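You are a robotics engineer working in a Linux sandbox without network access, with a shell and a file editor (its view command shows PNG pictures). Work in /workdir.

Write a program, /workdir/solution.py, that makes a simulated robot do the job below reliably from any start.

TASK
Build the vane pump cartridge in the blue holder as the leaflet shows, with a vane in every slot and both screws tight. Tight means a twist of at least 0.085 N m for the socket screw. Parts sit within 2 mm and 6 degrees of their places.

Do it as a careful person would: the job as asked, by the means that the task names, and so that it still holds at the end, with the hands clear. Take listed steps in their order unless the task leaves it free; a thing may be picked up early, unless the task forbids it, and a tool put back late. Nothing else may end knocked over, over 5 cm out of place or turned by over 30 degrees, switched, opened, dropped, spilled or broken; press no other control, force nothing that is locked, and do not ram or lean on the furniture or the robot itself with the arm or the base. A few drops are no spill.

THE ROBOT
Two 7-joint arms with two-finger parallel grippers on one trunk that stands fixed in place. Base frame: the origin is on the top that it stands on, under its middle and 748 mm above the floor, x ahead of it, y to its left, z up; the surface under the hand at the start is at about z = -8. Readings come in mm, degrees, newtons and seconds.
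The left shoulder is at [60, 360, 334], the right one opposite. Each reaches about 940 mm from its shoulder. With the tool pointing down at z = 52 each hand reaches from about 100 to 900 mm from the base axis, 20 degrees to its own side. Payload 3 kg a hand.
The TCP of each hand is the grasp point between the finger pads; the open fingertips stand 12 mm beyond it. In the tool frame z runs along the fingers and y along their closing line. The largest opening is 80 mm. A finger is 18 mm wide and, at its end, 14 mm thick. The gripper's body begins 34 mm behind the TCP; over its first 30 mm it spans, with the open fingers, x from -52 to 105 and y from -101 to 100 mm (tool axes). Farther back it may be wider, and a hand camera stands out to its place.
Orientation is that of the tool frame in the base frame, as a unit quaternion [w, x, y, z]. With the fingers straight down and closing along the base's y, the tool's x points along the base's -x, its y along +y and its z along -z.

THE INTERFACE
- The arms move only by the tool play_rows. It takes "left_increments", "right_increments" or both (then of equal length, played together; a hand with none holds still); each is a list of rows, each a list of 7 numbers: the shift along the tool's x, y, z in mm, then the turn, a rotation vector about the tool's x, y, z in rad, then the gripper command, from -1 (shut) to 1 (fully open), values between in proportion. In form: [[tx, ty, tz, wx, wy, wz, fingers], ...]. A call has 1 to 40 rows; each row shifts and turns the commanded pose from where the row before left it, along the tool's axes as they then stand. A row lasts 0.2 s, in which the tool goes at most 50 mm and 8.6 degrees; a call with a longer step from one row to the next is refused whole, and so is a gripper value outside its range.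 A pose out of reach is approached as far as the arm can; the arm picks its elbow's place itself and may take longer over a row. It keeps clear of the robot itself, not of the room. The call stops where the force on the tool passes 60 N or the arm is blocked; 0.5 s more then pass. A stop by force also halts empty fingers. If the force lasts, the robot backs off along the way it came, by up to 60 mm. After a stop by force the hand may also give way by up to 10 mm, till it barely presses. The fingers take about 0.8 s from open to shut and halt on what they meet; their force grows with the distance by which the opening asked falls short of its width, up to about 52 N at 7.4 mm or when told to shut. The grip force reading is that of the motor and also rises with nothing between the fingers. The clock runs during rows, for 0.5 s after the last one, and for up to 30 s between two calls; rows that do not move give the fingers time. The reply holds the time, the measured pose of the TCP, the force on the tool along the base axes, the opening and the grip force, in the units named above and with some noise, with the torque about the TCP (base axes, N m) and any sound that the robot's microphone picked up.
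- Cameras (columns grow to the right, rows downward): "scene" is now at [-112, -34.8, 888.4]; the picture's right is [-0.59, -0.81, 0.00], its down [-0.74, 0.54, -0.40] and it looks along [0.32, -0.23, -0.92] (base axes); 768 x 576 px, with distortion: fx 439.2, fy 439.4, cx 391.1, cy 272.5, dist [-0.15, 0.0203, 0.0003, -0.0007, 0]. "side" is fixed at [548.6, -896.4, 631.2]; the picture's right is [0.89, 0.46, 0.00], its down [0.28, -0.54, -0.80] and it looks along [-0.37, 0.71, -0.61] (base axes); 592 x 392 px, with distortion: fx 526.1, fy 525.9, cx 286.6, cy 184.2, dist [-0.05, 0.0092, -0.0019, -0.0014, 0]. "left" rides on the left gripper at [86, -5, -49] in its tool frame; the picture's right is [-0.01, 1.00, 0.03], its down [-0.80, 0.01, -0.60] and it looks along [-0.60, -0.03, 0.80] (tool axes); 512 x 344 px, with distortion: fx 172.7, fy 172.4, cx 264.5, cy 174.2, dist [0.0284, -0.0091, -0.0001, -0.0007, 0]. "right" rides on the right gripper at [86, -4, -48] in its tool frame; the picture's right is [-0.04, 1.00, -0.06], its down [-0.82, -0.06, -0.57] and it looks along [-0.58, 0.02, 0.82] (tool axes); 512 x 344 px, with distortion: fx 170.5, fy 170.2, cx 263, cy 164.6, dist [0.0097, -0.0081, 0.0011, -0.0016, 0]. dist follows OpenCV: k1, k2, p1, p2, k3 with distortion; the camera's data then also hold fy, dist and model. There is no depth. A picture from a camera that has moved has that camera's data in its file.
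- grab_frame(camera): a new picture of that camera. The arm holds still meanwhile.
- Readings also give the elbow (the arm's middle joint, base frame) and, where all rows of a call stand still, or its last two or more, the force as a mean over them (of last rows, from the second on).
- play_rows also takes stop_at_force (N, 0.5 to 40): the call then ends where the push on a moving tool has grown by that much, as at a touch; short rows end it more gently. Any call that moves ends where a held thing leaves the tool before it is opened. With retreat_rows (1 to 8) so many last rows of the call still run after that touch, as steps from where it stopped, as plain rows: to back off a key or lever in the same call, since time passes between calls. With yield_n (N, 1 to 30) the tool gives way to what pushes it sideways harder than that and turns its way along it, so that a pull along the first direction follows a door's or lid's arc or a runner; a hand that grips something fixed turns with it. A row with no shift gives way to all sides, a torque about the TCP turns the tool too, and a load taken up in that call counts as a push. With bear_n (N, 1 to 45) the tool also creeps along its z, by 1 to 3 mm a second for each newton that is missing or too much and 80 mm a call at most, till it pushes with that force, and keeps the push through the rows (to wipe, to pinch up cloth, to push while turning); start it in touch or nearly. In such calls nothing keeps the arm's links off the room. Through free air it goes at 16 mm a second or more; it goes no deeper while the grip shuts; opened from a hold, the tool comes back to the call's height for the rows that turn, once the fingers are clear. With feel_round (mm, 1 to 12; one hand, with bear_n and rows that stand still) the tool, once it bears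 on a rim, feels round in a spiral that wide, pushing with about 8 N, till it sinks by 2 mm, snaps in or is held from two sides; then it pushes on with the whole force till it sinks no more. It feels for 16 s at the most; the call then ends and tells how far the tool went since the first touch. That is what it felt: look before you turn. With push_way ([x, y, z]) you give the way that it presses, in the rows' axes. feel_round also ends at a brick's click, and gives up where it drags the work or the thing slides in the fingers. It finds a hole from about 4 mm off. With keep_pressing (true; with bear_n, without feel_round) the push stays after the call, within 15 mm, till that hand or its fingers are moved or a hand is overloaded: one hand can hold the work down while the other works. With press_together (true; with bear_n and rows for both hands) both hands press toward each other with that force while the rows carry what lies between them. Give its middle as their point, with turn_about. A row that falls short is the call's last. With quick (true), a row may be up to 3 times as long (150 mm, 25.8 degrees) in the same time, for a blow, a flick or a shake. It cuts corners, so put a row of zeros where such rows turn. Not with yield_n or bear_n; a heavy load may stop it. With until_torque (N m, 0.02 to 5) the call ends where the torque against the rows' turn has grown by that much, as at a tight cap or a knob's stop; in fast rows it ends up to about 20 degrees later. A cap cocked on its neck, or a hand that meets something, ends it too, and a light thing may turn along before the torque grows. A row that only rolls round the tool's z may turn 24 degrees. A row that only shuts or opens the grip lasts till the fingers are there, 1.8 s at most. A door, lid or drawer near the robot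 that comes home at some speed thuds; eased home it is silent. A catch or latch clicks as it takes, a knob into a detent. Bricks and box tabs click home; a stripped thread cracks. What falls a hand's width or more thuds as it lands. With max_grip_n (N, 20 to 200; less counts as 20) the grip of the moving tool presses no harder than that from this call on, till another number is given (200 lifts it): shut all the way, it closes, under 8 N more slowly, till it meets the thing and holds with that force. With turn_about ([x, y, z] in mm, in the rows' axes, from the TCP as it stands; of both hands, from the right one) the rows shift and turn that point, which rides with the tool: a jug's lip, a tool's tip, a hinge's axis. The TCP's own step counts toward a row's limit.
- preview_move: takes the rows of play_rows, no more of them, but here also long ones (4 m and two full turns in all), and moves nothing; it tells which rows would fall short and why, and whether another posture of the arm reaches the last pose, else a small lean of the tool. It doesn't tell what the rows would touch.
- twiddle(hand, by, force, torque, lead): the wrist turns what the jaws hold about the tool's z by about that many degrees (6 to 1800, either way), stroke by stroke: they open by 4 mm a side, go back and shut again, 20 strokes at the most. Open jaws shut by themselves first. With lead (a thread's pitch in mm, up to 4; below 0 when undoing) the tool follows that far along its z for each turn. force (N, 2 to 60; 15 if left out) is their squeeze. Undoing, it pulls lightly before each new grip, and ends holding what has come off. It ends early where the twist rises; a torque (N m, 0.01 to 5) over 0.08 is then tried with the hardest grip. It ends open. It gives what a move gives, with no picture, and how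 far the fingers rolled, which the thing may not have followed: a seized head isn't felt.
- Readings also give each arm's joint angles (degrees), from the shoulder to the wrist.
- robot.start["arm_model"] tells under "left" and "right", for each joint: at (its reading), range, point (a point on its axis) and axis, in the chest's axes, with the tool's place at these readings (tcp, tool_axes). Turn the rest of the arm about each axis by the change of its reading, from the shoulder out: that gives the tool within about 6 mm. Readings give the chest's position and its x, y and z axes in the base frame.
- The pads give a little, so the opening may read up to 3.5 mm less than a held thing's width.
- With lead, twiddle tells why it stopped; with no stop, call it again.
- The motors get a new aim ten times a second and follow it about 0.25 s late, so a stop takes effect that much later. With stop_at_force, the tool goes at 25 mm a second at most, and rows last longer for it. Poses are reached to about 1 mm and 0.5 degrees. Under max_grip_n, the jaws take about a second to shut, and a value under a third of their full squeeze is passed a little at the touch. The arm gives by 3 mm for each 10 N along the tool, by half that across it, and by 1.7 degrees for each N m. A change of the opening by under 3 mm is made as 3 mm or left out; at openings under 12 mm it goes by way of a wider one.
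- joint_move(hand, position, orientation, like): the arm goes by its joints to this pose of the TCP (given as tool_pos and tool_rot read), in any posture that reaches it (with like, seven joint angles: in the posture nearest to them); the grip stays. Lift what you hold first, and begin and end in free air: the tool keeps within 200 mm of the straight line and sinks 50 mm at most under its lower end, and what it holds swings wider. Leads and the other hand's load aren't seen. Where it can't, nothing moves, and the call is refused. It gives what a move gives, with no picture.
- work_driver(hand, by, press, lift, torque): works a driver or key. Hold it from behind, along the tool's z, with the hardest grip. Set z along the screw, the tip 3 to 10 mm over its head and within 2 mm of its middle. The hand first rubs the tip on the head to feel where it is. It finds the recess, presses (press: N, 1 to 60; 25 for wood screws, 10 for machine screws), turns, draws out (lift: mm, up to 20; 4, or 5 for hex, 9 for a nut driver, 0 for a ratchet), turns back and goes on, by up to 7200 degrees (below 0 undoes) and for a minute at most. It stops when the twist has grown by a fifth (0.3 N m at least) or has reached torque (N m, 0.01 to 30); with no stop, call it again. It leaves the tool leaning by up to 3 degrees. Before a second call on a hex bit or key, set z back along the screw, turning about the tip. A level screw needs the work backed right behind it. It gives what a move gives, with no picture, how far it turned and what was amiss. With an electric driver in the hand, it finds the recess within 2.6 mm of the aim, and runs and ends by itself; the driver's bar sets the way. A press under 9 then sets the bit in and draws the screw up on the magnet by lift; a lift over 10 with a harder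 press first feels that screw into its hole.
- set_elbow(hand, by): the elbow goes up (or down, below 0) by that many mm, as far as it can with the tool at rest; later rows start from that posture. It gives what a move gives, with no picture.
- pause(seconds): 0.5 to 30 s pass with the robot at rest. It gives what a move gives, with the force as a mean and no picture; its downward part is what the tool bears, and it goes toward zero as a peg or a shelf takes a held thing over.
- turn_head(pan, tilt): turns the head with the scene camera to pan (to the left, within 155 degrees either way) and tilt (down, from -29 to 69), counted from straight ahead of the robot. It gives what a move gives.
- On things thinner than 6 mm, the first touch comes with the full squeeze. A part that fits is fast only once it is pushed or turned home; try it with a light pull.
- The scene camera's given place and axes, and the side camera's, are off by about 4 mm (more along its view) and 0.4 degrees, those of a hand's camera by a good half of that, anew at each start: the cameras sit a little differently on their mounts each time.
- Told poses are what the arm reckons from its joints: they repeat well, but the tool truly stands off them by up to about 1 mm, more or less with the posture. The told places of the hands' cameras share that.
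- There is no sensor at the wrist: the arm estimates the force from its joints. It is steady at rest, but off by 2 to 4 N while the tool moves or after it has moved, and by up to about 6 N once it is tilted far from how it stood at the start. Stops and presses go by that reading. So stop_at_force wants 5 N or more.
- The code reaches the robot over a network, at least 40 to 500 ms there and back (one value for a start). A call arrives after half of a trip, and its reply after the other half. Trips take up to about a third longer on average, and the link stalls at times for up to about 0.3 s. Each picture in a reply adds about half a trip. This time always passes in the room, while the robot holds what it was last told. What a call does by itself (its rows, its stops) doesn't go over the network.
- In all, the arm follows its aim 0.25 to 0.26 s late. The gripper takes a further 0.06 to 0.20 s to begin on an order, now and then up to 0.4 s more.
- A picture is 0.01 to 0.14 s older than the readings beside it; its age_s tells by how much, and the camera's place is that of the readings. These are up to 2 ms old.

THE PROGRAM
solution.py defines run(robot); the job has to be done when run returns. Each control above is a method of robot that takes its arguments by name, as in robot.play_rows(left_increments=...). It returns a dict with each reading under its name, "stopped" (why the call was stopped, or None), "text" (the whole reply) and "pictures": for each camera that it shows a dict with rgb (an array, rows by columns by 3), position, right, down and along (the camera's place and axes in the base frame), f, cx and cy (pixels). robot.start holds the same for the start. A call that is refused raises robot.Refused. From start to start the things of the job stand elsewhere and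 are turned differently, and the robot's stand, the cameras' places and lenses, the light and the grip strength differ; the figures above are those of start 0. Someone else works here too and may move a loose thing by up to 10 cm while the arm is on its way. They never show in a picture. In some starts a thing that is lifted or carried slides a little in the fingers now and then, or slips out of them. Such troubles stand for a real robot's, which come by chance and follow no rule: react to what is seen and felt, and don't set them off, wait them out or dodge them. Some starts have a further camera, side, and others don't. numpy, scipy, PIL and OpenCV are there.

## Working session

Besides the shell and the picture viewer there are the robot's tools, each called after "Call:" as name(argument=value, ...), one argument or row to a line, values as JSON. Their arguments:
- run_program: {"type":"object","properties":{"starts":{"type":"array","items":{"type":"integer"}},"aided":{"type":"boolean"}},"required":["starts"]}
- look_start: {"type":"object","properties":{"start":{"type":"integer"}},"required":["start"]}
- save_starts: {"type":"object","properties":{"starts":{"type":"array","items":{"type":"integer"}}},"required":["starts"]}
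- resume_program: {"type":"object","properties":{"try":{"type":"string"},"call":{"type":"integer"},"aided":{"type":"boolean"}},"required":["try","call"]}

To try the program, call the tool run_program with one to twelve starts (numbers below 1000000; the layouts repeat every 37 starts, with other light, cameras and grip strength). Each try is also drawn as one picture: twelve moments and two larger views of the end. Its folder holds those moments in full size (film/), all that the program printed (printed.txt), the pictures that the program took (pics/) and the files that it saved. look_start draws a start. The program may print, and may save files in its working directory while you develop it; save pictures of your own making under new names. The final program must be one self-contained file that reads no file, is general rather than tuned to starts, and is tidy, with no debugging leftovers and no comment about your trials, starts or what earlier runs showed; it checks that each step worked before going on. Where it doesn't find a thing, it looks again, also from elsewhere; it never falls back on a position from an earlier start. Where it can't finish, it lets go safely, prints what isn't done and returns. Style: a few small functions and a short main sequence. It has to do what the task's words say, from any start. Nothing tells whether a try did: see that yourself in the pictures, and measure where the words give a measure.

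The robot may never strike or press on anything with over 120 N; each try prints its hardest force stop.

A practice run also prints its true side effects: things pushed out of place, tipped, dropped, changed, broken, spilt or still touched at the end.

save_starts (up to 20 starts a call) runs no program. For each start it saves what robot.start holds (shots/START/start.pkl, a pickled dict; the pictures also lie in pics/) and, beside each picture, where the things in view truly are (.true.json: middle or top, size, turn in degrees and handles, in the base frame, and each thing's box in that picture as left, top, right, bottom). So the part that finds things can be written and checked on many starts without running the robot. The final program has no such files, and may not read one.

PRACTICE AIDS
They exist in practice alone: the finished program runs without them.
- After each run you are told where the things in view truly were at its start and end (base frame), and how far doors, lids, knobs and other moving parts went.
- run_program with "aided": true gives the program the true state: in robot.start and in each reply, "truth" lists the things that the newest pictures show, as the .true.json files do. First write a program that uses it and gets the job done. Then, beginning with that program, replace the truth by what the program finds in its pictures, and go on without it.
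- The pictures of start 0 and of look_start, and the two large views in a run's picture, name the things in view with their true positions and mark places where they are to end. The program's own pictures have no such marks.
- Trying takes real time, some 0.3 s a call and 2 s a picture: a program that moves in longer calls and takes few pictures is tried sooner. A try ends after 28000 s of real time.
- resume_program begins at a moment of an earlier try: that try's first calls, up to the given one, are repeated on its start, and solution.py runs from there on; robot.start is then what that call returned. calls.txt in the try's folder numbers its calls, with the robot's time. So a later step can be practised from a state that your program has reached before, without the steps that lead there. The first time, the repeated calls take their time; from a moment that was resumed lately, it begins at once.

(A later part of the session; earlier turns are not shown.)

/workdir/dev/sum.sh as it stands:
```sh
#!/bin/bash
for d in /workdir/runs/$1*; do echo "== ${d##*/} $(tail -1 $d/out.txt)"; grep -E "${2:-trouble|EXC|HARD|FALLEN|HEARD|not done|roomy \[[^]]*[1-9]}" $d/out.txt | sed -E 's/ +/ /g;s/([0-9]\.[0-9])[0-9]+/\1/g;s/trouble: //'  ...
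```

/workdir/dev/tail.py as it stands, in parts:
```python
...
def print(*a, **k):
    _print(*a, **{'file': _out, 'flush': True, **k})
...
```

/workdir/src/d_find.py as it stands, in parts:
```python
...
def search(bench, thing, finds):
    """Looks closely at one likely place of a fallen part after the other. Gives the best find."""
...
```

Call:
run_program(
  starts=[114,116,120,167,168,172,175,177,179,180,183,184],
  aided=true,
)

```text
start 114: the program ran to its end; ended at 1604 s after 1081 calls; force stops 0; side effects: none; picture: runs/057_start114/film.png
truly, at the start (base frame, mm): notched port plate middle [204.0, -241.0, 5.0], turned -173.0 degrees; slotted rotor middle [154.0, 117.0, 10.0], turned 0.0 degrees; cam ring middle [148.0, -41.0, 10.0], turned -98.0 degrees; hubbed pressure plate middle [30.0, 171.0, 11.0], turned -151.0 degrees; vane middle [281.0, -256.0, 15.0], turned -171.0 degrees; vane middle [287.0, -292.0, 15.0], turned -171.0 degrees; vane middle [292.0, -328.0, 15.0], turned -171.0 degrees; vane middle [298.0, -363.0, 15.0], turned -171.0 degrees; vane middle [316.0, -251.0, 15.0], turned -171.0 degrees; vane middle [322.0, -286.0, 15.0], turned -171.0 degrees; vane middle [328.0, -322.0, 15.0], turned -171.0 degrees; vane middle [333.0, -357.0, 15.0], turned -171.0 degrees; dowel pin middle [418.0, -168.0, 26.0], turned -57.0 degrees; dowel pin middle [442.0, -192.0, 26.0], turned -60.0 degrees; socket screw middle [466.0, -216.0, 29.0], turned 30.0 degrees; socket screw middle [491.0, -240.0, 29.0], turned -171.0 degrees
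truly, at the end (base frame, mm): notched port plate middle [232.0, -113.0, 17.0], turned -44.0 degrees; slotted rotor middle [232.0, -113.0, 36.0], turned -45.0 degrees; cam ring middle [232.0, -113.0, 36.0], turned -44.0 degrees; hubbed pressure plate middle [232.0, -113.0, 61.0], turned 136.0 degrees; vane middle [219.0, -108.0, 36.0], turned 157.0 degrees; vane middle [238.0, -126.0, 36.0], turned -67.0 degrees; vane middle [226.0, -128.0, 36.0], turned -113.0 degrees; vane middle [238.0, -99.0, 36.0], turned -113.0 degrees; vane middle [245.0, -118.0, 36.0], turned 157.0 degrees; vane middle [218.0, -119.0, 36.0], turned -158.0 degrees; vane middle [246.0, -107.0, 36.0], turned -158.0 degrees; vane middle [227.0, -100.0, 36.0], turned -68.0 degrees; dowel pin middle [207.0, -113.0, 33.0], turned -148.0 degrees; dowel pin middle [257.0, -113.0, 33.0], turned -149.0 degrees; socket screw middle [250.0, -130.0, 41.0], turned -32.0 degrees; socket screw middle [215.0, -96.0, 41.0], turned 163.0 degrees

start 116: the program ran to its end; ended at 1670 s after 1163 calls; force stops 0; side effects: none; picture: runs/057_start116/film.png
truly, at the start (base frame, mm): notched port plate middle [239.0, -244.0, 4.0], turned 163.0 degrees; slotted rotor middle [189.0, 125.0, 9.0], turned 160.0 degrees; cam ring middle [351.0, -5.0, 9.0], turned -2.0 degrees; hubbed pressure plate middle [180.0, -62.0, 10.0], turned -105.0 degrees; vane middle [372.0, -268.0, 14.0], turned -156.0 degrees; vane middle [387.0, -301.0, 14.0], turned -156.0 degrees; vane middle [401.0, -334.0, 14.0], turned -156.0 degrees; vane middle [416.0, -367.0, 14.0], turned -156.0 degrees; vane middle [405.0, -254.0, 14.0], turned -156.0 degrees; vane middle [420.0, -287.0, 14.0], turned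 -156.0 degrees; vane middle [434.0, -320.0, 14.0], turned -156.0 degrees; vane middle [449.0, -352.0, 14.0], turned -156.0 degrees; dowel pin middle [434.0, -185.0, 25.0], turned 0.0 degrees; dowel pin middle [465.0, -200.0, 25.0], turned -23.0 degrees; socket screw middle [495.0, -215.0, 28.0], turned -45.0 degrees; socket screw middle [526.0, -230.0, 28.0], turned 175.0 degrees
truly, at the end (base frame, mm): notched port plate middle [293.0, -146.0, 16.0], turned -44.0 degrees; slotted rotor middle [293.0, -146.0, 35.0], turned 46.0 degrees; cam ring middle [293.0, -146.0, 35.0], turned -43.0 degrees; hubbed pressure plate middle [293.0, -146.0, 60.0], turned 137.0 degrees; vane middle [306.0, -151.0, 35.0], turned 157.0 degrees; vane middle [279.0, -152.0, 35.0], turned -154.0 degrees; vane middle [298.0, -159.0, 35.0], turned -66.0 degrees; vane middle [307.0, -139.0, 35.0], turned -156.0 degrees; vane middle [280.0, -141.0, 35.0], turned 159.0 degrees; vane middle [287.0, -160.0, 35.0], turned -113.0 degrees; vane middle [287.0, -134.0, 35.0], turned -66.0 degrees; vane middle [298.0, -132.0, 35.0], turned -111.0 degrees; socket screw middle [275.0, -129.0, 40.0], turned 31.0 degrees; socket screw middle [311.0, -163.0, 40.0], turned -67.0 degrees

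start 120: the program ran to its end; ended at 1856 s after 1223 calls; force stops 0; side effects: none; picture: runs/057_start120/film.png
truly, at the start (base frame, mm): notched port plate middle [352.0, -104.0, 3.0], turned 140.0 degrees; slotted rotor middle [113.0, -20.0, 8.0], turned -129.0 degrees; cam ring middle [206.0, -161.0, 8.0], turned -74.0 degrees; hubbed pressure plate middle [287.0, -40.0, 9.0], turned 68.0 degrees; vane middle [382.0, -334.0, 13.0], turned -94.0 degrees; vane middle [418.0, -337.0, 13.0], turned -94.0 degrees; vane middle [454.0, -339.0, 13.0], turned -94.0 degrees; vane middle [490.0, -342.0, 13.0], turned -94.0 degrees; vane middle [385.0, -298.0, 13.0], turned -94.0 degrees; vane middle [421.0, -301.0, 13.0], turned -94.0 degrees; vane middle [457.0, -304.0, 13.0], turned -94.0 degrees; vane middle [492.0, -306.0, 13.0], turned -94.0 degrees; dowel pin middle [421.0, -142.0, 24.0], turned -30.0 degrees; dowel pin middle [449.0, -161.0, 24.0], turned 44.0 degrees; socket screw middle [477.0, -180.0, 26.0], turned -117.0 degrees; socket screw middle [505.0, -199.0, 26.0], turned -179.0 degrees
truly, at the end (base frame, mm): notched port plate middle [316.0, -195.0, 15.0], turned -38.0 degrees; slotted rotor middle [316.0, -194.0, 34.0], turned -38.0 degrees; cam ring middle [316.0, -194.0, 34.0], turned -37.0 degrees; hubbed pressure plate middle [317.0, -194.0, 59.0], turned -37.0 degrees; vane middle [312.0, -209.0, 34.0], turned -106.0 degrees; vane middle [310.0, -182.0, 34.0], turned -61.0 degrees; vane middle [320.0, -180.0, 34.0], turned -104.0 degrees; vane middle [328.0, -187.0, 34.0], turned -151.0 degrees; vane middle [304.0, -201.0, 34.0], turned -151.0 degrees; vane middle [303.0, -190.0, 34.0], turned 163.0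 degrees; vane middle [323.0, -206.0, 34.0], turned -61.0 degrees; vane middle [330.0, -198.0, 34.0], turned 164.0 degrees; dowel pin middle [341.0, -192.0, 31.0], turned -110.0 degrees; dowel pin middle [291.0, -197.0, 31.0], turned -48.0 degrees; socket screw middle [297.0, -179.0, 38.0], turned 175.0 degrees; socket screw middle [336.0, -209.0, 38.0], turned -57.0 degrees

start 167: the program ran to its end; ended at 2158 s after 1233 calls; force stops 0; side effects: none; picture: runs/057_start167/film.png
truly, at the start (base frame, mm): notched port plate middle [453.0, 110.0, -1.0], turned -114.0 degrees; slotted rotor middle [211.0, -45.0, 3.0], turned -156.0 degrees; cam ring middle [421.0, 27.0, 4.0], turned -109.0 degrees; hubbed pressure plate middle [245.0, 118.0, 5.0], turned -92.0 degrees; vane middle [216.0, -122.0, 8.0], turned 160.0 degrees; vane middle [204.0, -156.0, 8.0], turned 160.0 degrees; vane middle [191.0, -190.0, 8.0], turned 160.0 degrees; vane middle [179.0, -224.0, 8.0], turned 160.0 degrees; vane middle [250.0, -135.0, 8.0], turned 160.0 degrees; vane middle [238.0, -168.0, 8.0], turned 160.0 degrees; vane middle [225.0, -202.0, 8.0], turned 160.0 degrees; vane middle [213.0, -236.0, 8.0], turned -17.0 degrees; socket screw middle [414.0, -177.0, 22.0], turned 96.0 degrees; socket screw middle [403.0, -209.0, 22.0], turned -90.0 degrees; leaflet middle [656.0, 9.0, 135.0], turned -78.0 degrees; t-handle hex key middle [387.0, -252.0, 39.0], turned -20.0 degrees
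truly, at the end (base frame, mm): notched port plate middle [304.0, 24.0, 11.0], turned -86.0 degrees; slotted rotor middle [305.0, 24.0, 29.0], turned -87.0 degrees; cam ring middle [305.0, 25.0, 30.0], turned -86.0 degrees; hubbed pressure plate middle [305.0, 25.0, 55.0], turned -87.0 degrees; vane middle [290.0, 29.0, 29.0], turned 160.0 degrees; vane middle [320.0, 19.0, 29.0], turned -20.0 degrees; vane middle [310.0, 38.0, 29.0], turned -110.0 degrees; vane middle [300.0, 11.0, 29.0], turned -110.0 degrees; vane middle [299.0, 36.0, 29.0], turned -66.0 degrees; vane middle [291.0, 17.0, 29.0], turned -155.0 degrees; vane middle [318.0, 30.0, 29.0], turned -156.0 degrees; vane middle [311.0, 12.0, 29.0], turned 115.0 degrees; socket screw middle [303.0, 49.0, 34.0], turned 108.0 degrees; socket screw middle [306.0, 0.0, 34.0], turned -101.0 degrees

start 168: the program ran to its end; ended at 563 s after 323 calls; force stops 0; side effects: none; picture: runs/057_start168/film.png
truly, at the start (base frame, mm): notched port plate middle [184.0, 242.0, -2.0], turned -132.0 degrees; slotted rotor middle [135.0, -129.0, 2.0], turned -20.0 degrees; cam ring middle [381.0, 87.0, 3.0], turned 22.0 degrees; hubbed pressure plate middle [301.0, 90.0, 4.0], turned -11.0 degrees; vane middle [162.0, -238.0, 7.0], turned -146.0 degrees; vane middle [203.0, -298.0, 7.0], turned -146.0 degrees; vane middle [223.0, -328.0, 7.0], turned -146.0 degrees; vane middle [192.0, -218.0, 7.0], turned 30.0 degrees; vane middle [212.0, -248.0, 7.0], turned -146.0 degrees; vane middle [232.0, -278.0, 7.0], turned -146.0 degrees; vane middle [252.0, -307.0, 7.0], turned -148.0 degrees; dowel pin middle [363.0, -167.0, 19.0], turned 116.0 degrees; dowel pin middle [362.0, -200.0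, 19.0], turned -63.0 degrees; socket screw middle [362.0, -234.0, 21.0], turned -117.0 degrees; socket screw middle [361.0, -268.0, 21.0], turned -13.0 degrees; t-handle hex key middle [360.0, -314.0, 38.0], turned -1.0 degrees
truly, at the end (base frame, mm): notched port plate middle [266.0, -76.0, 10.0], turned -94.0 degrees; slotted rotor middle [266.0, -77.0, 28.0], turned -4.0 degrees; cam ring middle [266.0, -76.0, 29.0], turned 86.0 degrees; hubbed pressure plate middle [301.0, 90.0, 4.0], turned -11.0 degrees; vane middle [176.0, -246.0, 7.0], turned -141.0 degrees; vane middle [198.0, -274.0, 7.0], turned -141.0 degrees; vane middle [279.0, -72.0, 28.0], turned -161.0 degrees; vane middle [271.0, -89.0, 28.0], turned -71.0 degrees; vane middle [204.0, -224.0, 7.0], turned 35.0 degrees; vane middle [226.0, -252.0, 7.0], turned -141.0 degrees; vane middle [249.0, -280.0, 7.0], turned -141.0 degrees; vane middle [272.0, -308.0, 7.0], turned -146.0 degrees; dowel pin middle [251.0, -56.0, 26.0], turned 159.0 degrees; dowel pin middle [282.0, -96.0, 26.0], turned 23.0 degrees; socket screw middle [362.0, -234.0, 21.0], turned -117.0 degrees; socket screw middle [361.0, -268.0, 21.0], turned -14.0 degrees

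start 172: the program ran to its end; ended at 1543 s after 1039 calls; force stops 1, the hardest at 61 N; side effects: none; picture: runs/057_start172/film.png
truly, at the start (base frame, mm): notched port plate middle [236.0, -241.0, 1.0], turned 76.0 degrees; slotted rotor middle [139.0, -185.0, 6.0], turned 149.0 degrees; cam ring middle [207.0, 93.0, 6.0], turned -114.0 degrees; hubbed pressure plate middle [285.0, 7.0, 7.0], turned 21.0 degrees; vane middle [365.0, -293.0, 11.0], turned -164.0 degrees; vane middle [375.0, -327.0, 11.0], turned -164.0 degrees; vane middle [385.0, -362.0, 11.0], turned -164.0 degrees; vane middle [395.0, -396.0, 11.0], turned 13.0 degrees; vane middle [400.0, -283.0, 11.0], turned -164.0 degrees; vane middle [410.0, -317.0, 11.0], turned -164.0 degrees; vane middle [420.0, -352.0, 11.0], turned -164.0 degrees; vane middle [430.0, -386.0, 11.0], turned -164.0 degrees; dowel pin middle [491.0, -180.0, 22.0], turned -2.0 degrees; dowel pin middle [513.0, -207.0, 22.0], turned -71.0 degrees; socket screw middle [534.0, -233.0, 25.0], turned 61.0 degrees; socket screw middle [555.0, -260.0, 25.0], turned -18.0 degrees
truly, at the end (base frame, mm): notched port plate middle [292.0, -171.0, 13.0], turned -52.0 degrees; slotted rotor middle [292.0, -171.0, 32.0], turned 129.0 degrees; cam ring middle [292.0, -170.0, 32.0], turned 128.0 degrees; hubbed pressure plate middle [292.0, -170.0, 57.0], turned -52.0 degrees; vane middle [304.0, -177.0, 32.0], turned 151.0 degrees; vane middle [284.0, -185.0, 32.0], turned -120.0 degrees; vane middle [296.0, -184.0, 32.0], turned -75.0 degrees; vane middle [305.0, -167.0, 32.0], turned 16.0 degrees; vane middle [279.0, -164.0, 32.0], turned 151.0 degrees; vane middle [277.0, -175.0, 32.0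], turned -164.0 degrees; vane middle [288.0, -157.0, 32.0], turned -73.0 degrees; vane middle [299.0, -159.0, 32.0], turned -116.0 degrees; dowel pin middle [317.0, -174.0, 29.0], turned -76.0 degrees; dowel pin middle [267.0, -166.0, 30.0], turned -179.0 degrees; socket screw middle [277.0, -151.0, 37.0], turned -13.0 degrees; socket screw middle [307.0, -190.0, 37.0], turned -87.0 degrees

start 175: the program ran to its end; ended at 2069 s after 1288 calls; force stops 0; side effects: none; picture: runs/057_start175/film.png
truly, at the start (base frame, mm): notched port plate middle [118.0, -171.0, 3.0], turned 4.0 degrees; slotted rotor middle [158.0, 61.0, 7.0], turned 65.0 degrees; cam ring middle [228.0, -271.0, 8.0], turned 169.0 degrees; hubbed pressure plate middle [323.0, -81.0, 9.0], turned 131.0 degrees; vane middle [356.0, -332.0, 12.0], turned -108.0 degrees; vane middle [391.0, -343.0, 12.0], turned -108.0 degrees; vane middle [425.0, -354.0, 12.0], turned -108.0 degrees; vane middle [459.0, -366.0, 12.0], turned -108.0 degrees; vane middle [368.0, -298.0, 12.0], turned -108.0 degrees; vane middle [402.0, -309.0, 12.0], turned -108.0 degrees; vane middle [436.0, -320.0, 12.0], turned 76.0 degrees; vane middle [470.0, -332.0, 12.0], turned -108.0 degrees; dowel pin middle [472.0, -171.0, 24.0], turned -145.0 degrees; dowel pin middle [492.0, -198.0, 24.0], turned -5.0 degrees; socket screw middle [513.0, -225.0, 26.0], turned -23.0 degrees; socket screw middle [533.0, -252.0, 26.0], turned 117.0 degrees
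truly, at the end (base frame, mm): notched port plate middle [315.0, -194.0, 15.0], turned -40.0 degrees; slotted rotor middle [315.0, -194.0, 33.0], turned 49.0 degrees; cam ring middle [315.0, -193.0, 34.0], turned 140.0 degrees; hubbed pressure plate middle [315.0, -193.0, 59.0], turned 140.0 degrees; socket screw middle [296.0, -178.0, 38.0], turned 118.0 degrees; socket screw middle [334.0, -210.0, 38.0], turned -70.0 degrees

start 177: the program ran to its end; ended at 1549 s after 981 calls; force stops 0; side effects: none; picture: runs/057_start177/film.png
truly, at the start (base frame, mm): notched port plate middle [86.0, -141.0, 6.0], turned -68.0 degrees; slotted rotor middle [192.0, -252.0, 11.0], turned -154.0 degrees; cam ring middle [281.0, 42.0, 11.0], turned 66.0 degrees; hubbed pressure plate middle [195.0, -28.0, 12.0], turned -46.0 degrees; vane middle [272.0, -296.0, 16.0], turned 52.0 degrees; vane middle [301.0, -318.0, 16.0], turned -127.0 degrees; vane middle [330.0, -339.0, 16.0], turned -127.0 degrees; vane middle [359.0, -361.0, 16.0], turned -127.0 degrees; vane middle [294.0, -268.0, 16.0], turned -127.0 degrees; vane middle [323.0, -289.0, 16.0], turned -127.0 degrees; vane middle [352.0, -311.0, 16.0], turned -127.0 degrees; vane middle [380.0, -332.0, 16.0], turned -127.0 degrees; dowel pin middle [410.0, -150.0, 27.0], turned -127.0 degrees; dowel pin middle [434.0, -174.0, 27.0], turned 159.0 degrees; socket screw middle [458.0, -198.0, 29.0], turned -121.0 degrees; socket screw middle [481.0, -223.0, 29.0], turned -62.0 degrees
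truly, at the end (base frame, mm): notched port plate middle [265.0, -167.0, 18.0], turned -51.0 degrees; slotted rotor middle [266.0, -167.0, 37.0], turned -140.0 degrees; cam ring middle [265.0, -167.0, 37.0], turned -51.0 degrees; hubbed pressure plate middle [265.0, -167.0, 62.0], turned -51.0 degrees; vane middle [253.0, -160.0, 37.0], turned -28.0 degrees; vane middle [259.0, -179.0, 37.0], turned -118.0 degrees; vane middle [270.0, -180.0, 37.0], turned -74.0 degrees; vane middle [273.0, -154.0, 37.0], turned -118.0 degrees; vane middle [278.0, -173.0, 37.0], turned 153.0 degrees; vane middle [252.0, -171.0, 37.0], turned -163.0 degrees; vane middle [261.0, -154.0, 37.0], turned -73.0 degrees; vane middle [280.0, -162.0, 37.0], turned -163.0 degrees; dowel pin middle [290.0, -171.0, 34.0], turned 134.0 degrees; dowel pin middle [240.0, -164.0, 34.0], turned 46.0 degrees; socket screw middle [250.0, -148.0, 41.0], turned -171.0 degrees; socket screw middle [281.0, -186.0, 41.0], turned -117.0 degrees

start 179: the program ran to its end; ended at 1503 s after 912 calls; force stops 0; side effects: none; picture: runs/057_start179/film.png
truly, at the start (base frame, mm): notched port plate middle [422.0, -233.0, -1.0], turned 58.0 degrees; slotted rotor middle [112.0, -159.0, 4.0], turned -89.0 degrees; cam ring middle [315.0, 109.0, 4.0], turned 18.0 degrees; hubbed pressure plate middle [407.0, 104.0, 5.0], turned -31.0 degrees; vane middle [209.0, -222.0, 9.0], turned -2.0 degrees; vane middle [209.0, -258.0, 9.0], turned -179.0 degrees; vane middle [210.0, -294.0, 9.0], turned -179.0 degrees; vane middle [211.0, -330.0, 9.0], turned -179.0 degrees; vane middle [245.0, -221.0, 9.0], turned -179.0 degrees; vane middle [245.0, -257.0, 9.0], turned -179.0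 degrees; dowel pin middle [308.0, -203.0, 20.0], turned -165.0 degrees; dowel pin middle [315.0, -236.0, 20.0], turned 142.0 degrees; socket screw middle [321.0, -269.0, 23.0], turned 38.0 degrees; socket screw middle [328.0, -303.0, 23.0], turned -168.0 degrees; leaflet middle [612.0, 45.0, 119.0], turned -99.0 degrees; t-handle hex key middle [338.0, -348.0, 40.0], turned 12.0 degrees
truly, at the end (base frame, mm): notched port plate middle [276.0, -52.0, 11.0], turned -90.0 degrees; slotted rotor middle [276.0, -52.0, 30.0], turned 90.0 degrees; cam ring middle [276.0, -52.0, 30.0], turned 91.0 degrees; hubbed pressure plate middle [276.0, -52.0, 55.0], turned -89.0 degrees; vane middle [263.0, -47.0, 30.0], turned -22.0 degrees; vane middle [271.0, -65.0, 30.0], turned -112.0 degrees; vane middle [281.0, -65.0, 30.0], turned -68.0 degrees; vane middle [290.0, -46.0, 30.0], turned -158.0 degrees; vane middle [289.0, -58.0, 30.0], turned 158.0 degrees; vane middle [270.0, -39.0, 30.0], turned -67.0 degrees; socket screw middle [276.0, -76.0, 35.0], turned -16.0 degrees; socket screw middle [276.0, -27.0, 35.0], turned 142.0 degrees

start 180: the program ran to its end; ended at 2787 s after 1923 calls; force stops 0; side effects: vp key is still touched; picture: runs/057_start180/film.png
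truly, at the start (base frame, mm): notched port plate middle [216.0, -257.0, -2.0], turned -157.0 degrees; slotted rotor middle [128.0, -94.0, 3.0], turned -28.0 degrees; cam ring middle [400.0, -29.0, 3.0], turned -48.0 degrees; hubbed pressure plate middle [319.0, -40.0, 4.0], turned 116.0 degrees; vane middle [282.0, -412.0, 8.0], turned -125.0 degrees; vane middle [311.0, -432.0, 8.0], turned -125.0 degrees; vane middle [341.0, -453.0, 8.0], turned 54.0 degrees; vane middle [371.0, -473.0, 8.0], turned -121.0 degrees; vane middle [302.0, -382.0, 8.0], turned -125.0 degrees; vane middle [332.0, -403.0, 8.0], turned -125.0 degrees; vane middle [361.0, -423.0, 8.0], turned -125.0 degrees; vane middle [391.0, -444.0, 8.0], turned -125.0 degrees; dowel pin middle [429.0, -166.0, 19.0], turned -11.0 degrees; dowel pin middle [444.0, -197.0, 19.0], turned -108.0 degrees; socket screw middle [458.0, -228.0, 21.0], turned -67.0 degrees; socket screw middle [473.0, -258.0, 21.0], turned 55.0 degrees
truly, at the end (base frame, mm): notched port plate middle [290.0, -177.0, 10.0], turned -42.0 degrees; slotted rotor middle [290.0, -177.0, 29.0], turned -133.0 degrees; cam ring middle [290.0, -177.0, 29.0], turned -42.0 degrees; hubbed pressure plate middle [290.0, -177.0, 54.0], turned 139.0 degrees; vane middle [276.0, -183.0, 29.0], turned -156.0 degrees; vane middle [296.0, -190.0, 29.0], turned -65.0 degrees; vane middle [295.0, -164.0, 29.0], turned 69.0 degrees; vane middle [303.0, -171.0, 29.0], turned -156.0 degrees; vane middle [304.0, -182.0, 29.0], turned 159.0 degrees; vane middle [284.0, -193.0, 29.0], turned -112.0 degrees; vane middle [284.0, -164.0, 29.0], turned -66.0 degrees; vane middle [277.0, -172.0, 29.0], turned 160.0 degrees; dowel pin middle [315.0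, -177.0, 26.0], turned -77.0 degrees; dowel pin middle [265.0, -178.0, 26.0], turned -177.0 degrees; socket screw middle [308.0, -194.0, 37.0], turned -38.0 degrees; socket screw middle [272.0, -161.0, 33.0], turned 20.0 degrees

start 183: the program ran to its end; ended at 1413 s after 1074 calls; force stops 0; side effects: none; picture: runs/057_start183/film.png
truly, at the start (base frame, mm): notched port plate middle [184.0, 21.0, 2.0], turned -53.0 degrees; slotted rotor middle [408.0, 17.0, 7.0], turned 171.0 degrees; cam ring middle [180.0, 209.0, 7.0], turned -64.0 degrees; hubbed pressure plate middle [439.0, 187.0, 8.0], turned -109.0 degrees; vane middle [158.0, -97.0, 12.0], turned 178.0 degrees; vane middle [194.0, -98.0, 12.0], turned 178.0 degrees; vane middle [192.0, -134.0, 12.0], turned -179.0 degrees; dowel pin middle [364.0, -102.0, 23.0], turned 131.0 degrees; dowel pin middle [375.0, -135.0, 23.0], turned 93.0 degrees; socket screw middle [385.0, -167.0, 26.0], turned 110.0 degrees; socket screw middle [396.0, -199.0, 26.0], turned 17.0 degrees; t-handle hex key middle [411.0, -243.0, 43.0], turned 18.0 degrees; leaflet middle [657.0, 81.0, 132.0], turned -88.0 degrees; pin block middle [387.0, -171.0, 9.0], turned -72.0 degrees; vane block middle [174.0, -151.0, 2.0], turned -92.0 degrees
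truly, at the end (base frame, mm): notched port plate middle [317.0, -5.0, 14.0], turned -89.0 degrees; slotted rotor middle [317.0, -5.0, 33.0], turned 90.0 degrees; cam ring middle [317.0, -5.0, 33.0], turned -89.0 degrees; hubbed pressure plate middle [316.0, -5.0, 58.0], turned -89.0 degrees; vane middle [329.0, -10.0, 33.0], turned -24.0 degrees; vane middle [302.0, 1.0, 33.0], turned -24.0 degrees; vane middle [304.0, -10.0, 33.0], turned -158.0 degrees; dowel pin middle [334.0, -23.0, 30.0], turned -175.0 degrees; dowel pin middle [299.0, 13.0, 30.0], turned 166.0 degrees; socket screw middle [317.0, 20.0, 38.0], turned 54.0 degrees; socket screw middle [317.0, -29.0, 44.0], turned -123.0 degrees

start 184: the program ran to its end; ended at 1840 s after 970 calls; force stops 0; side effects: none; picture: runs/057_start184/film.png
truly, at the start (base frame, mm): notched port plate middle [376.0, -85.0, 0.0], turned 76.0 degrees; slotted rotor middle [218.0, 69.0, 5.0], turned -69.0 degrees; cam ring middle [288.0, 309.0, 5.0], turned 90.0 degrees; hubbed pressure plate middle [338.0, 141.0, 6.0], turned 118.0 degrees; vane middle [136.0, -149.0, 10.0], turned -150.0 degrees; vane middle [154.0, -180.0, 10.0], turned -150.0 degrees; vane middle [172.0, -211.0, 10.0], turned -150.0 degrees; vane middle [190.0, -243.0, 10.0], turned -150.0 degrees; vane middle [168.0, -131.0, 10.0], turned -150.0 degrees; vane middle [186.0, -162.0, 10.0], turned -150.0 degrees; vane middle [204.0, -193.0, 10.0], turned -150.0 degrees; vane middle [222.0, -225.0, 10.0], turned -150.0 degrees; dowel pin middle [327.0, -160.0, 21.0], turned -159.0 degrees; dowel pin middle [327.0, -194.0, 21.0], turned 21.0 degrees; socket screw middle [327.0, -228.0, 23.0], turned 153.0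 degrees; socket screw middle [327.0, -262.0, 23.0], turned 170.0 degrees
truly, at the end (base frame, mm): notched port plate middle [272.0, -30.0, 12.0], turned -96.0 degrees; slotted rotor middle [272.0, -31.0, 31.0], turned -5.0 degrees; cam ring middle [272.0, -30.0, 31.0], turned 84.0 degrees; hubbed pressure plate middle [272.0, -31.0, 56.0], turned 84.0 degrees; vane middle [284.0, -37.0, 31.0], turned -28.0 degrees; vane middle [257.0, -35.0, 31.0], turned -163.0 degrees; vane middle [287.0, -26.0, 31.0], turned -163.0 degrees; vane middle [278.0, -19.0, 31.0], turned -118.0 degrees; vane middle [259.0, -23.0, 31.0], turned -28.0 degrees; vane middle [266.0, -43.0, 31.0], turned -118.0 degrees; vane middle [268.0, -18.0, 31.0], turned -73.0 degrees; vane middle [276.0, -44.0, 31.0], turned -73.0 degrees; dowel pin middle [287.0, -50.0, 28.0], turned -92.0 degrees; dowel pin middle [257.0, -10.0, 28.0], turned 132.0 degrees; socket screw middle [270.0, -54.0, 35.0], turned 146.0 degrees; socket screw middle [275.0, -5.0, 35.0], turned 94.0 degrees
```

```bash
cd /workdir; dev/sum.sh 057 "trouble|EXC|HARD|FALLEN|not done" 130 16
```

```text
== 057_start114 calls 1081 cpu 28
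== 057_start116 calls 1163 cpu 21
== 057_start120 calls 1223 cpu 34
FALLEN rotor 158 [196. -0. 0. -44.] sq err [-1. 0. -0.] 0
the vane does not go into its place
the right hand finds no way to [ 305. -201. 95.]
2x the vane does not go into its place
== 057_start167 calls 1233 cpu 29
== 057_start168 calls 323 cpu 59
no hand can take the vane
the right hand was stopped on its way to [ 201. -295. 51.]
the right hand was stopped on its way to [ 23. -567. 130.]
EXC roomy_place:1687 < fill_slot:1718 < persist:1650 < fill_slots:1734 < run:1831 < run:1902 OverflowError('cannot convert float i
== 057_start172 calls 1039 cpu 21
== 057_start175 calls 1288 cpu 66
the rotor slipped out of the fingers
FALLEN rotor 186 [ 235. -167. 0. -109.] [87. -0.] err [-1. -0. 1.] 90
FALLEN rotor 210 [ 237. -154. 0. -107.] [88. -0.] err [-1. -0. 1.] 90
FALLEN rotor 234 [ 236. -143. 0. 162.] [79. -0.] err [ 2. -0. -0.] 90
the rotor slipped out of the fingers
FALLEN rotor 264 [298. -40. 0. 21.] sq err [0. 0. 0.] 0
the rotor slipped out of the fingers
FALLEN rotor 292 [294. -40. 0. 22.] sq err [0. 1. 0.] 0
the right hand finds no way to [ 285. -185. 165.]
== 057_start177 calls 981 cpu 23
== 057_start179 calls 912 cpu 22
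== 057_start180 calls 1925 cpu 51
the rotor is not where it was
EXC g:1857 < move:437 < stroke:1773 < tighten:1746 < persist:1650 < tighten_screws:1796 < run:1831 < run:1902 SystemError('dev tim
== 057_start183 calls 1074 cpu 27
== 057_start184 calls 970 cpu 36
the key slipped out of the fingers
FALLEN lying key 896 [ 286. -118. 0. -159.] sq
FALLEN lying key 926 [ 404. 100. 0. -177.] sq
```

```bash
cd /workdir && cat > dev/sk.sh <<'EOF'
#!/bin/bash
# strokes of a run
sed -n '/^plan key/,$p' /workdir/runs/$1/out.txt | grep -v "mark" | sed -E 's/ +/ /g' | tr '\n' ' ' | sed -E 's/#/\n#/g; s/ 0\./ ./g; s/-0\./-./g; s/TRUE [0-9]+/T/g; s/INHAND/H/g; s/ +/ /g'
EOF
chmod +x dev/sk.sh; for d in runs/057*; do echo -n "${d##*start}:$(grep -c ' tip ' $d/out.txt) "; done; echo; dev/sk.sh 057_start183 | sed -E 's/ -?\.[0-9]+;/;/g' | cut -c1-260 | head -24
```

```text
114:21 116:26 120:23 167:27 168:0 172:21 175:27 177:23 179:21 180:20 183:13 184:21 
plan key .3 ('left', False, [0.0, .0, 180.0, .0]) 
#461 locate pin block .74 .8 moved [-.5 .6 .3 .1] held 16.0 [ .5 .7 .5 -.1] 
#470 tip [0.5 .9] .91 H [-.8 -.6 .9] 1 T [-.6 .7] 5.9 0 4.6; 4.7; s .21 n .11 n .0 n .04 n .21 n .03 n .14 4.6; 4.4; STOP 4.3; s -.1 n -.02 n .01 n .18 s -.01 n .16 n .17 n .09 n .03 n .29 
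#500 tip [ .4 -1.2] .91 H [-.2 .7 .4] 1 T [-.2 -. ] 5.9 0 4.6; s .21 n .29 n .13 n -.04 n -.02 n -.03 n .1 4.6; 4.5; s -.05 n -.03 n .12 n .03 n .23 s .24 n .02 n .2 n -.01 n .1 n .16 n .08 STOP 4.3; s -.07 n .15 n -.05 n .0 n .08 n -.06 n .09 4.2; 4.0; STOP 1
#550 tip [ 1.3 -1.2] .92 H [-.7 .5 1. ] 1 T [-.2 .8] 5.9 0 1.3; s .13 n -.03 n -.02 n -.07 n .12 n .08 n .3 1.1; s .12 n .07 n -.11 n .15 n .08 n .06 n .02 .9; s .09 n .22 n -.04 n .12 n .1 n .05 n .12 .8; .9; .9; s .23 n .07 n .0 n .11 n .09 n -.02 n -.09 STO
#607 tip [ 2.7 -.9] .92 H [-.6 .8 1.4] 2 T [-.2 .6] 4.9 0 3.0; 2.9; 2.9; 2.8; 2.8; s .05 n .01 n .2 n .1 n .07 n -.05 n .13 2.9; s .21 n .16 n .11 n .07 n -.03 n .19 n -.04 STOP 2.8; s .07 n .06 n .04 n .22 n .2 n .0 n .1 2.6; 
#646 tip [ 2.4 -1.3] .91 H [-.7 .7 1.1] 1 T [-.2 .6] 4.9 0 -.2; s .02 n .17 n .1 n .18 n .01 n .17 n .04 -.3; s .0 n .01 n -.07 n .19 n .17 n .02 n -.01 STOP -.3; s .06 n .11 n .16 n .13 n .11 n .12 n .12 -.5; STOP -.7; s .1 n .05 n .12 n .02 n .02 n .1 n -.2 
#707 tip [ 3.3 -.9] .91 H [-.9 .4 1.3] 2 T [0.4 . ] 3.9 0 1.6; 1.5; s .15 n .02 n .12 n .13 n .04 n .15 n .1 1.3; s .02 n .1 n .08 n .25 n .0 n .07 n .07 1.2; s -.1 n .11 n .0 n .05 n .19 s .09 n .01 n .12 n .15 n .09 n .06 n .08 -1.3; s -.06 n .18 n .02 n .11
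#770 tip [ 1.9 -.7] .92 H [-.7 .8 1.5] 0 T [-.7 .3] 3.9 0 -1.6; -1.6; s .12 n .2 n .03 n .07 n .12 n .09 n -.01 STOP -1.8; s .12 n .19 n -.1 n .02 n -.09 n .21 n .18 -2.1; -2.2; s .1 n .11 n .11 n .05 n .14 n .09 n .08 -2.3; -2.4; STOP -2.3; s .13 n .05 n .1 n
#820 tip [ 2.1 -.6] .92 H [-.8 .4 1.8] 0 T [-.3 .5] 2.9 0 1.2; .2; -2.5; STOP -2.6; s .11 n .21 n .15 n .22 n .21 n .08 n .08 -2.7; -2.8; s .12 n .0 n .11 n .2 n .11 n .13 n .02 -2.9; STOP -2.8; s .13 n .12 n .17 n .06 n .03 n .12 n -.05 
#861 tip [-.9 -.4] .92 H [ .4 .7 -2.3] 0 T [-.4 .3] 1.9 0 3.2; 3.1; STOP 3.1; s .17 n .1 n .23 n .11 n .15 n .09 n .26 2.9; 3.0; STOP 2.5; s .12 n .03 n .2 n .18 n .12 n .1 n .13 .0; -.2; s .11 n .02 n .21 n .15 n .18 n .04 n .17 
#900 tip [-.4 -.6] .92 H [ .2 -.4 -1.3] 1 T [0.4 .4] 1.9 0 .1; STOP -.4; s -.04 n .09 n .05 n .27 s .16 n .14 n .13 n .09 n .1 n .16 n .11 -.6; -.6; s .06 n .02 n .11 n .07 n -.06 n .11 n .1 -.8; -1.0; -1.0; s .15 n .15 n .16 n .14 n .23 n .31 n .12 -1.0; s .2
#953 tip [1.2 .1] .92 H [ .5 -.6 -1.2] 1 T [0.4 .5] .9 0 -1.3; -1.4; -1.5; s .16 n .09 n .16 n .19 n .14 n .17 n -.08 STOP -1.8; s .09 n .16 n .07 n .17 n .32 n .03 n .16 -2.0; s .06 n .13 n .09 n .18 n -.04 n .04 n -.01 STOP -2.2; s .01 n .15 n .2 n .11 n .07
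#1006 tip [ . -1.1] .93 H [-.5 1.1 -.3] 1 T [-. .5] .9 0 STOP -2.5; s .26 n .31 n .04 n .06 n .25 n .22 n .24 -2.6; s .1 n .15 n .1 n .28 n .26 n .07 n .16 -2.8; s .19 n -.03 n .2 n .32 n .2 n .17 n .37 STOP -2.8; s -.07 n .0 n -.01 n .34 s .15 n .03 n .19 n .
#1053 tip [-.9 -.4] .92 locate pin block .87 .93 moved [-.3 -.1 -.1 . ] H [ .2 .7 -1.7] 0 down 22 [-.5 .1 2.2 .1] down 22 [-.4 .4 2.1 .2] down 22 [-.7 .6 2.1 .1] top .7203338865270581 T [-.3 .2] -.1 1 calls 1074 cpu 27 
```

```bash
cd /workdir && dev/sk.sh 057_start180 | sed -E 's/ -?\.[0-9]+;/;/g; s/ [sn] -?\.[0-9]+//g; s/STOP /!/g' | cut -c1-150 | head -60; ls -l --time-style=full-iso runs/057*/out.txt | awk '{print $7,$9}' | cut -c1-8,19-
```

```text
plan key 4.6 ('right', False, [0.0, .0, .0, .0]) 
#524 locate pin block .69 .74 moved [-. .3 .7 .1] held 15.6 [-.1 .2 .5 .2] 
#534 tip [0.1 1. ] .86 T [-.7 -.2] 7.3 0 1.5; 1.6; 1.1; .6; .3; .2; .1; -.1; 
#610 tip [ .6 -.1] .86 T [-.5 .5] 6.3 0 .0; -.5; -.8; -.9; -1.1; -1.3; -1.4; -1.5; 
#687 tip [1.8 .3] .87 T [-.5 .1] 5.3 0 2.4; 2.4; 1.2; .9; 1.0; !1.0; .8; .9; 
#752 tip [1.7 .2] .87 T [-1.1 .9] 5.3 0 2.1; 1.9; .8; .7; .7; .6; .5; .4; 
#828 tip [1.6 .2] .86 T [-.6 .3] 4.3 0 1.4; 1.4; 1.2; .4; .2; .1; -.1; -.1; 
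#905 tip [ 1.7 -. ] .85 T [-.5 .7] 4.3 0 1.1; .9; .9; -.3; -1.9; !-2.8; -3.1; -3.4; 
#977 tip [0.2 . ] .85 T [-.3 -.1] 4.3 0 .6; .5; -3.1; -3.2; -3.5; -3.6; -3.7; -3.8; 
#1056 tip [2. .1] .87 T [-1.4 .2] 3.3 0 .0; -.2; .1; -1.3; -1.5; -1.5; -1.6; -1.7; 
#1130 tip [1.8 .2] .87 T [-.6 .8] 3.3 0 -.5; -.4; !-.4; -1.5; -1.7; -1.8; -2.0; -2.2; 
#1206 tip [1.7 .3] .86 T [-.5 .6] 2.3 0 -1.0; -1.7; -4.6; -4.7; -4.8; -4.9; -5.0; -5.1; 
#1279 tip [2.2 .2] .86 T [-.4 -.2] 2.3 0 -4.8; !-4.9; -5.2; -5.3; !-5.4; -5.6; -5.7; -5.8; 
#1346 tip [1.7 .2] .86 T [-.7 .8] 1.3 0 -1.8; -2.1; -2.0; -5.7; -5.9; -6.0; !-6.0; !-6.1; 
#1424 tip [1.7 .2] .86 T [-.8 .7] 1.3 0 !-3.2; -6.0; 
#1451 tip [ 2.5 -.6] .88 T [-1.8 . ] 7.3 0 3.8; 3.9; 3.8; 3.8; 3.8; 3.7; 3.7; 3.7; 
#1527 tip [ 2.5 -.2] .89 T [-.7 .4] 7.3 0 4.0; 3.6; !.1; -.3; -.5; -.6; -.7; !-.8; 
#1604 tip [1.6 .4] .88 T [-1.3 .6] 6.3 0 3.5; 3.1; 3.1; !2.3; 2.1; 1.9; 1.8; -.8; 
#1681 tip [ 1.4 -.3] .88 T [-1.3 .9] 6.3 0 2.9; 3.1; 2.8; 1.7; -.9; -1.1; -1.4; -1.3; 
#1755 tip [1.1 .3] .88 T [-1.5 -.3] 6.3 0 2.6; 2.7; 2.6; 1.5; 1.4; 1.3; 1.1; 1.0; 
#1830 tip [ 1.6 -.2] .89 T [-1.6 .9] 5.3 0 2.4; !2.1; 2.0; 2.1; .9; 1.0; .9; .7; 
#1906 tip [1. .1] .89 T [-1.4 -.3] 5.3 0 1.9; 1.7; EXC g:1857 < move:437 < stroke:1773 < tighten:1746 < persist:1650 < tighten_screws:1796 < run:1831 
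18:18:53 runs/057_start114/out.txt
18:28:24 runs/057_start116/out.txt
18:27:13 runs/057_start120/out.txt
18:41:54 runs/057_start167/out.txt
17:17:43 runs/057_start168/out.txt
18:18:30 runs/057_start172/out.txt
18:27:49 runs/057_start175/out.txt
18:20:47 runs/057_start177/out.txt
18:06:56 runs/057_start179/out.txt
19:38:47 runs/057_start180/out.txt
18:08:18 runs/057_start183/out.txt
18:11:53 runs/057_start184/out.txt
```

```bash
cd /workdir && cat > dev/t2.py <<'EOF'
import glob,re,numpy as np
for d in sorted(glob.glob('/workdir/runs/057*')):
    s=open(d+'/out.txt').read()
    if 'plan key' not in s: continue
    s=s[s.index('plan key'):]
    arm=re.search(r"\('(\w)",s)[1]
    ch=[(bool(a),float(z),float(t)) for a,z,t in re.findall(r'(STOP)? (-?\d+\.\d) (-?\d\.\d+);',s)]
    tests=[[float(x) for x in re.findall(r'-?\d\.\d+',t)] for t in re.findall(r' s -?\d\.\d+(?: n -?\d\.\d+)+',s)]
    full=np.array([t for t in tests if len(t)==7])
    c=np.array(ch)
    ends=[l for l in s.splitlines() if re.search(r'( s -?\d\.\d+( n -?\d\.\d+)+){2}$',l)]
    print(d[-3:],arm,'chunks',len(c),'stops',int(c[:,0].sum()),'tw %.2f %.2f'%(c[:,2].mean(),c[:,2].std()),'white %.3f'%(np.diff(full[:,1:]).std()/2**.5),'n-s %.2f'%(full[:,1:].mean()-full[:,0].mean()))
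    for l in ends: print('    ',re.sub(r' n 0?',' ',';'.join(l.split(';')[-2:])))
EOF
python3 dev/t2.py; grep -h "until_torque" runs/057_start183/log.txt | grep -o "stopped in row [0-9]*" | sort | uniq -c | awk '{printf "%s:%s ", $5,$1}'
```

```text
114 r chunks 154 stops 8 tw 0.05 0.07 white 0.036 n-s -0.01
      s 0.05 .01 -0.03 .07 .18 .21 .27 STOP -3.7 0.2; s 0.16 .11 .09 .32 .46 s -0.03 .04 .16 .4
      s 0.14 .13 .22 .23 .43 s 0.12 .15 .11 .29 .3 .36 .36 STOP -4.0 0.25; s 0.05 .08 .05 .22 .38 s -0.03 .06 .18 .46
116 r chunks 173 stops 6 tw 0.05 0.06 white 0.038 n-s -0.02
      s 0.05 .05 .12 .17 .16 .15 .14 STOP -4.4 0.19; s -0.02 .03 .09 .25 s -0.01 .03 .17 .31
      s 0.09 .06 .01 .01 .21 .16 .16 STOP -3.6 0.11; s 0.04 .03 .06 .17 .37 s 0.1 .12 .13 .45
120 r chunks 171 stops 8 tw -0.11 0.07 white 0.041 n-s -0.05
      -4.9 0.15; s -0.1 -0.11 .08 .13 .18 s -0.24 -0.19 -0.01 .09
      STOP -4.7 -0.1; s -0.24 -0.17 -0.1 .03 s -0.15 -0.07 .07 .35
167 l chunks 207 stops 11 tw 0.03 0.08 white 0.063 n-s -0.00
      STOP -5.2 0.12; s 0.13 -0.05 .0 .13 .17 .2 .43 s -0.03 -0.04 .14 .16 .33
      s 0.06 .21 .17 .14 .25 .08 .19 -5.7 0.21; s 0.16 .08 .06 .28 .48 s 0.08 .12 .18 .3 .33 .44
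172 r chunks 156 stops 7 tw 0.05 0.09 white 0.044 n-s 0.02
      s 0.12 .04 .12 .17 .2 .25 .29 -4.3 0.39; s 0.05 .06 .15 .26 .19 .28 .34 s -0.1 .02 .22
      s 0.21 .41 .32 .3 .41 .38 .44 -4.3 0.6; s 0.3 .31 .42 .64 s 0.07 .26 .25 .5
175 r chunks 202 stops 14 tw -0.09 0.08 white 0.036 n-s -0.02
      STOP -4.4 0.06; s -0.01 .02 .04 .25 s -0.1 -0.06 -0.11 .24
      s -0.05 -0.09 -0.09 -0.08 -0.05 .05 .1 STOP -4.6 0.11; s -0.16 -0.15 -0.09 .28 s -0.02 -0.06 .0 .3
177 l chunks 168 stops 9 tw -0.08 0.08 white 0.061 n-s 0.01
      STOP -4.2 0.04; s -0.1 -0.09 -0.1 .11 .16 s -0.05 -0.09 .03 .15 .33
      STOP -4.5 0.11; s -0.13 -0.09 -0.03 .14 s -0.18 -0.28 -0.12 .19
179 l chunks 155 stops 3 tw -0.11 0.05 white 0.074 n-s 0.11
      STOP -1.8 -0.04; s -0.05 -0.03 -0.12 -0.07 .19 .26 s -0.11 .01 .04 .2
      s -0.16 -0.13 -0.12 .16 s -0.07 -0.18 -0.13 .14 .1 .13 .18 STOP -3.0 -0.12; s -0.23 -0.16 -0.2 -0.05 .2 s -0.26 -0.2 -0.14 .14
180 r chunks 148 stops 12 tw 0.30 0.09 white 0.032 n-s -0.00
      s 0.48 .48 .37 .4 .4 .34 .36 -6.0 0.57; s 0.25 .27 .44 .58 s 0.26 .31 .5 .56
183 l chunks 89 stops 21 tw 0.11 0.10 white 0.086 n-s -0.01
      STOP 4.3 0.11; s -0.1 -0.02 .01 .18 s -0.01 .16 .17 .09 .03 .29
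      s 0.19 -0.03 .2 .32 .2 .17 .37 STOP -2.8 0.11; s -0.07 .0 -0.01 .34 s 0.15 .03 .19 .6
184 l chunks 155 stops 4 tw -0.04 0.06 white 0.044 n-s 0.07
      -3.2 0.17; s -0.11 -0.09 -0.05 .07 .13 .09 .18 s -0.04 -0.06 .02 .2 .16 .18 .25
      s 0.0 -0.07 -0.02 .13 .17 .21 .14 STOP -3.6 -0.07; s 0.06 .05 .02 -0.01 .16 .36 s 0.03 .02 .13 .33
10:4 3:2 4:1 5:2 6:4 8:2 9:6 
```

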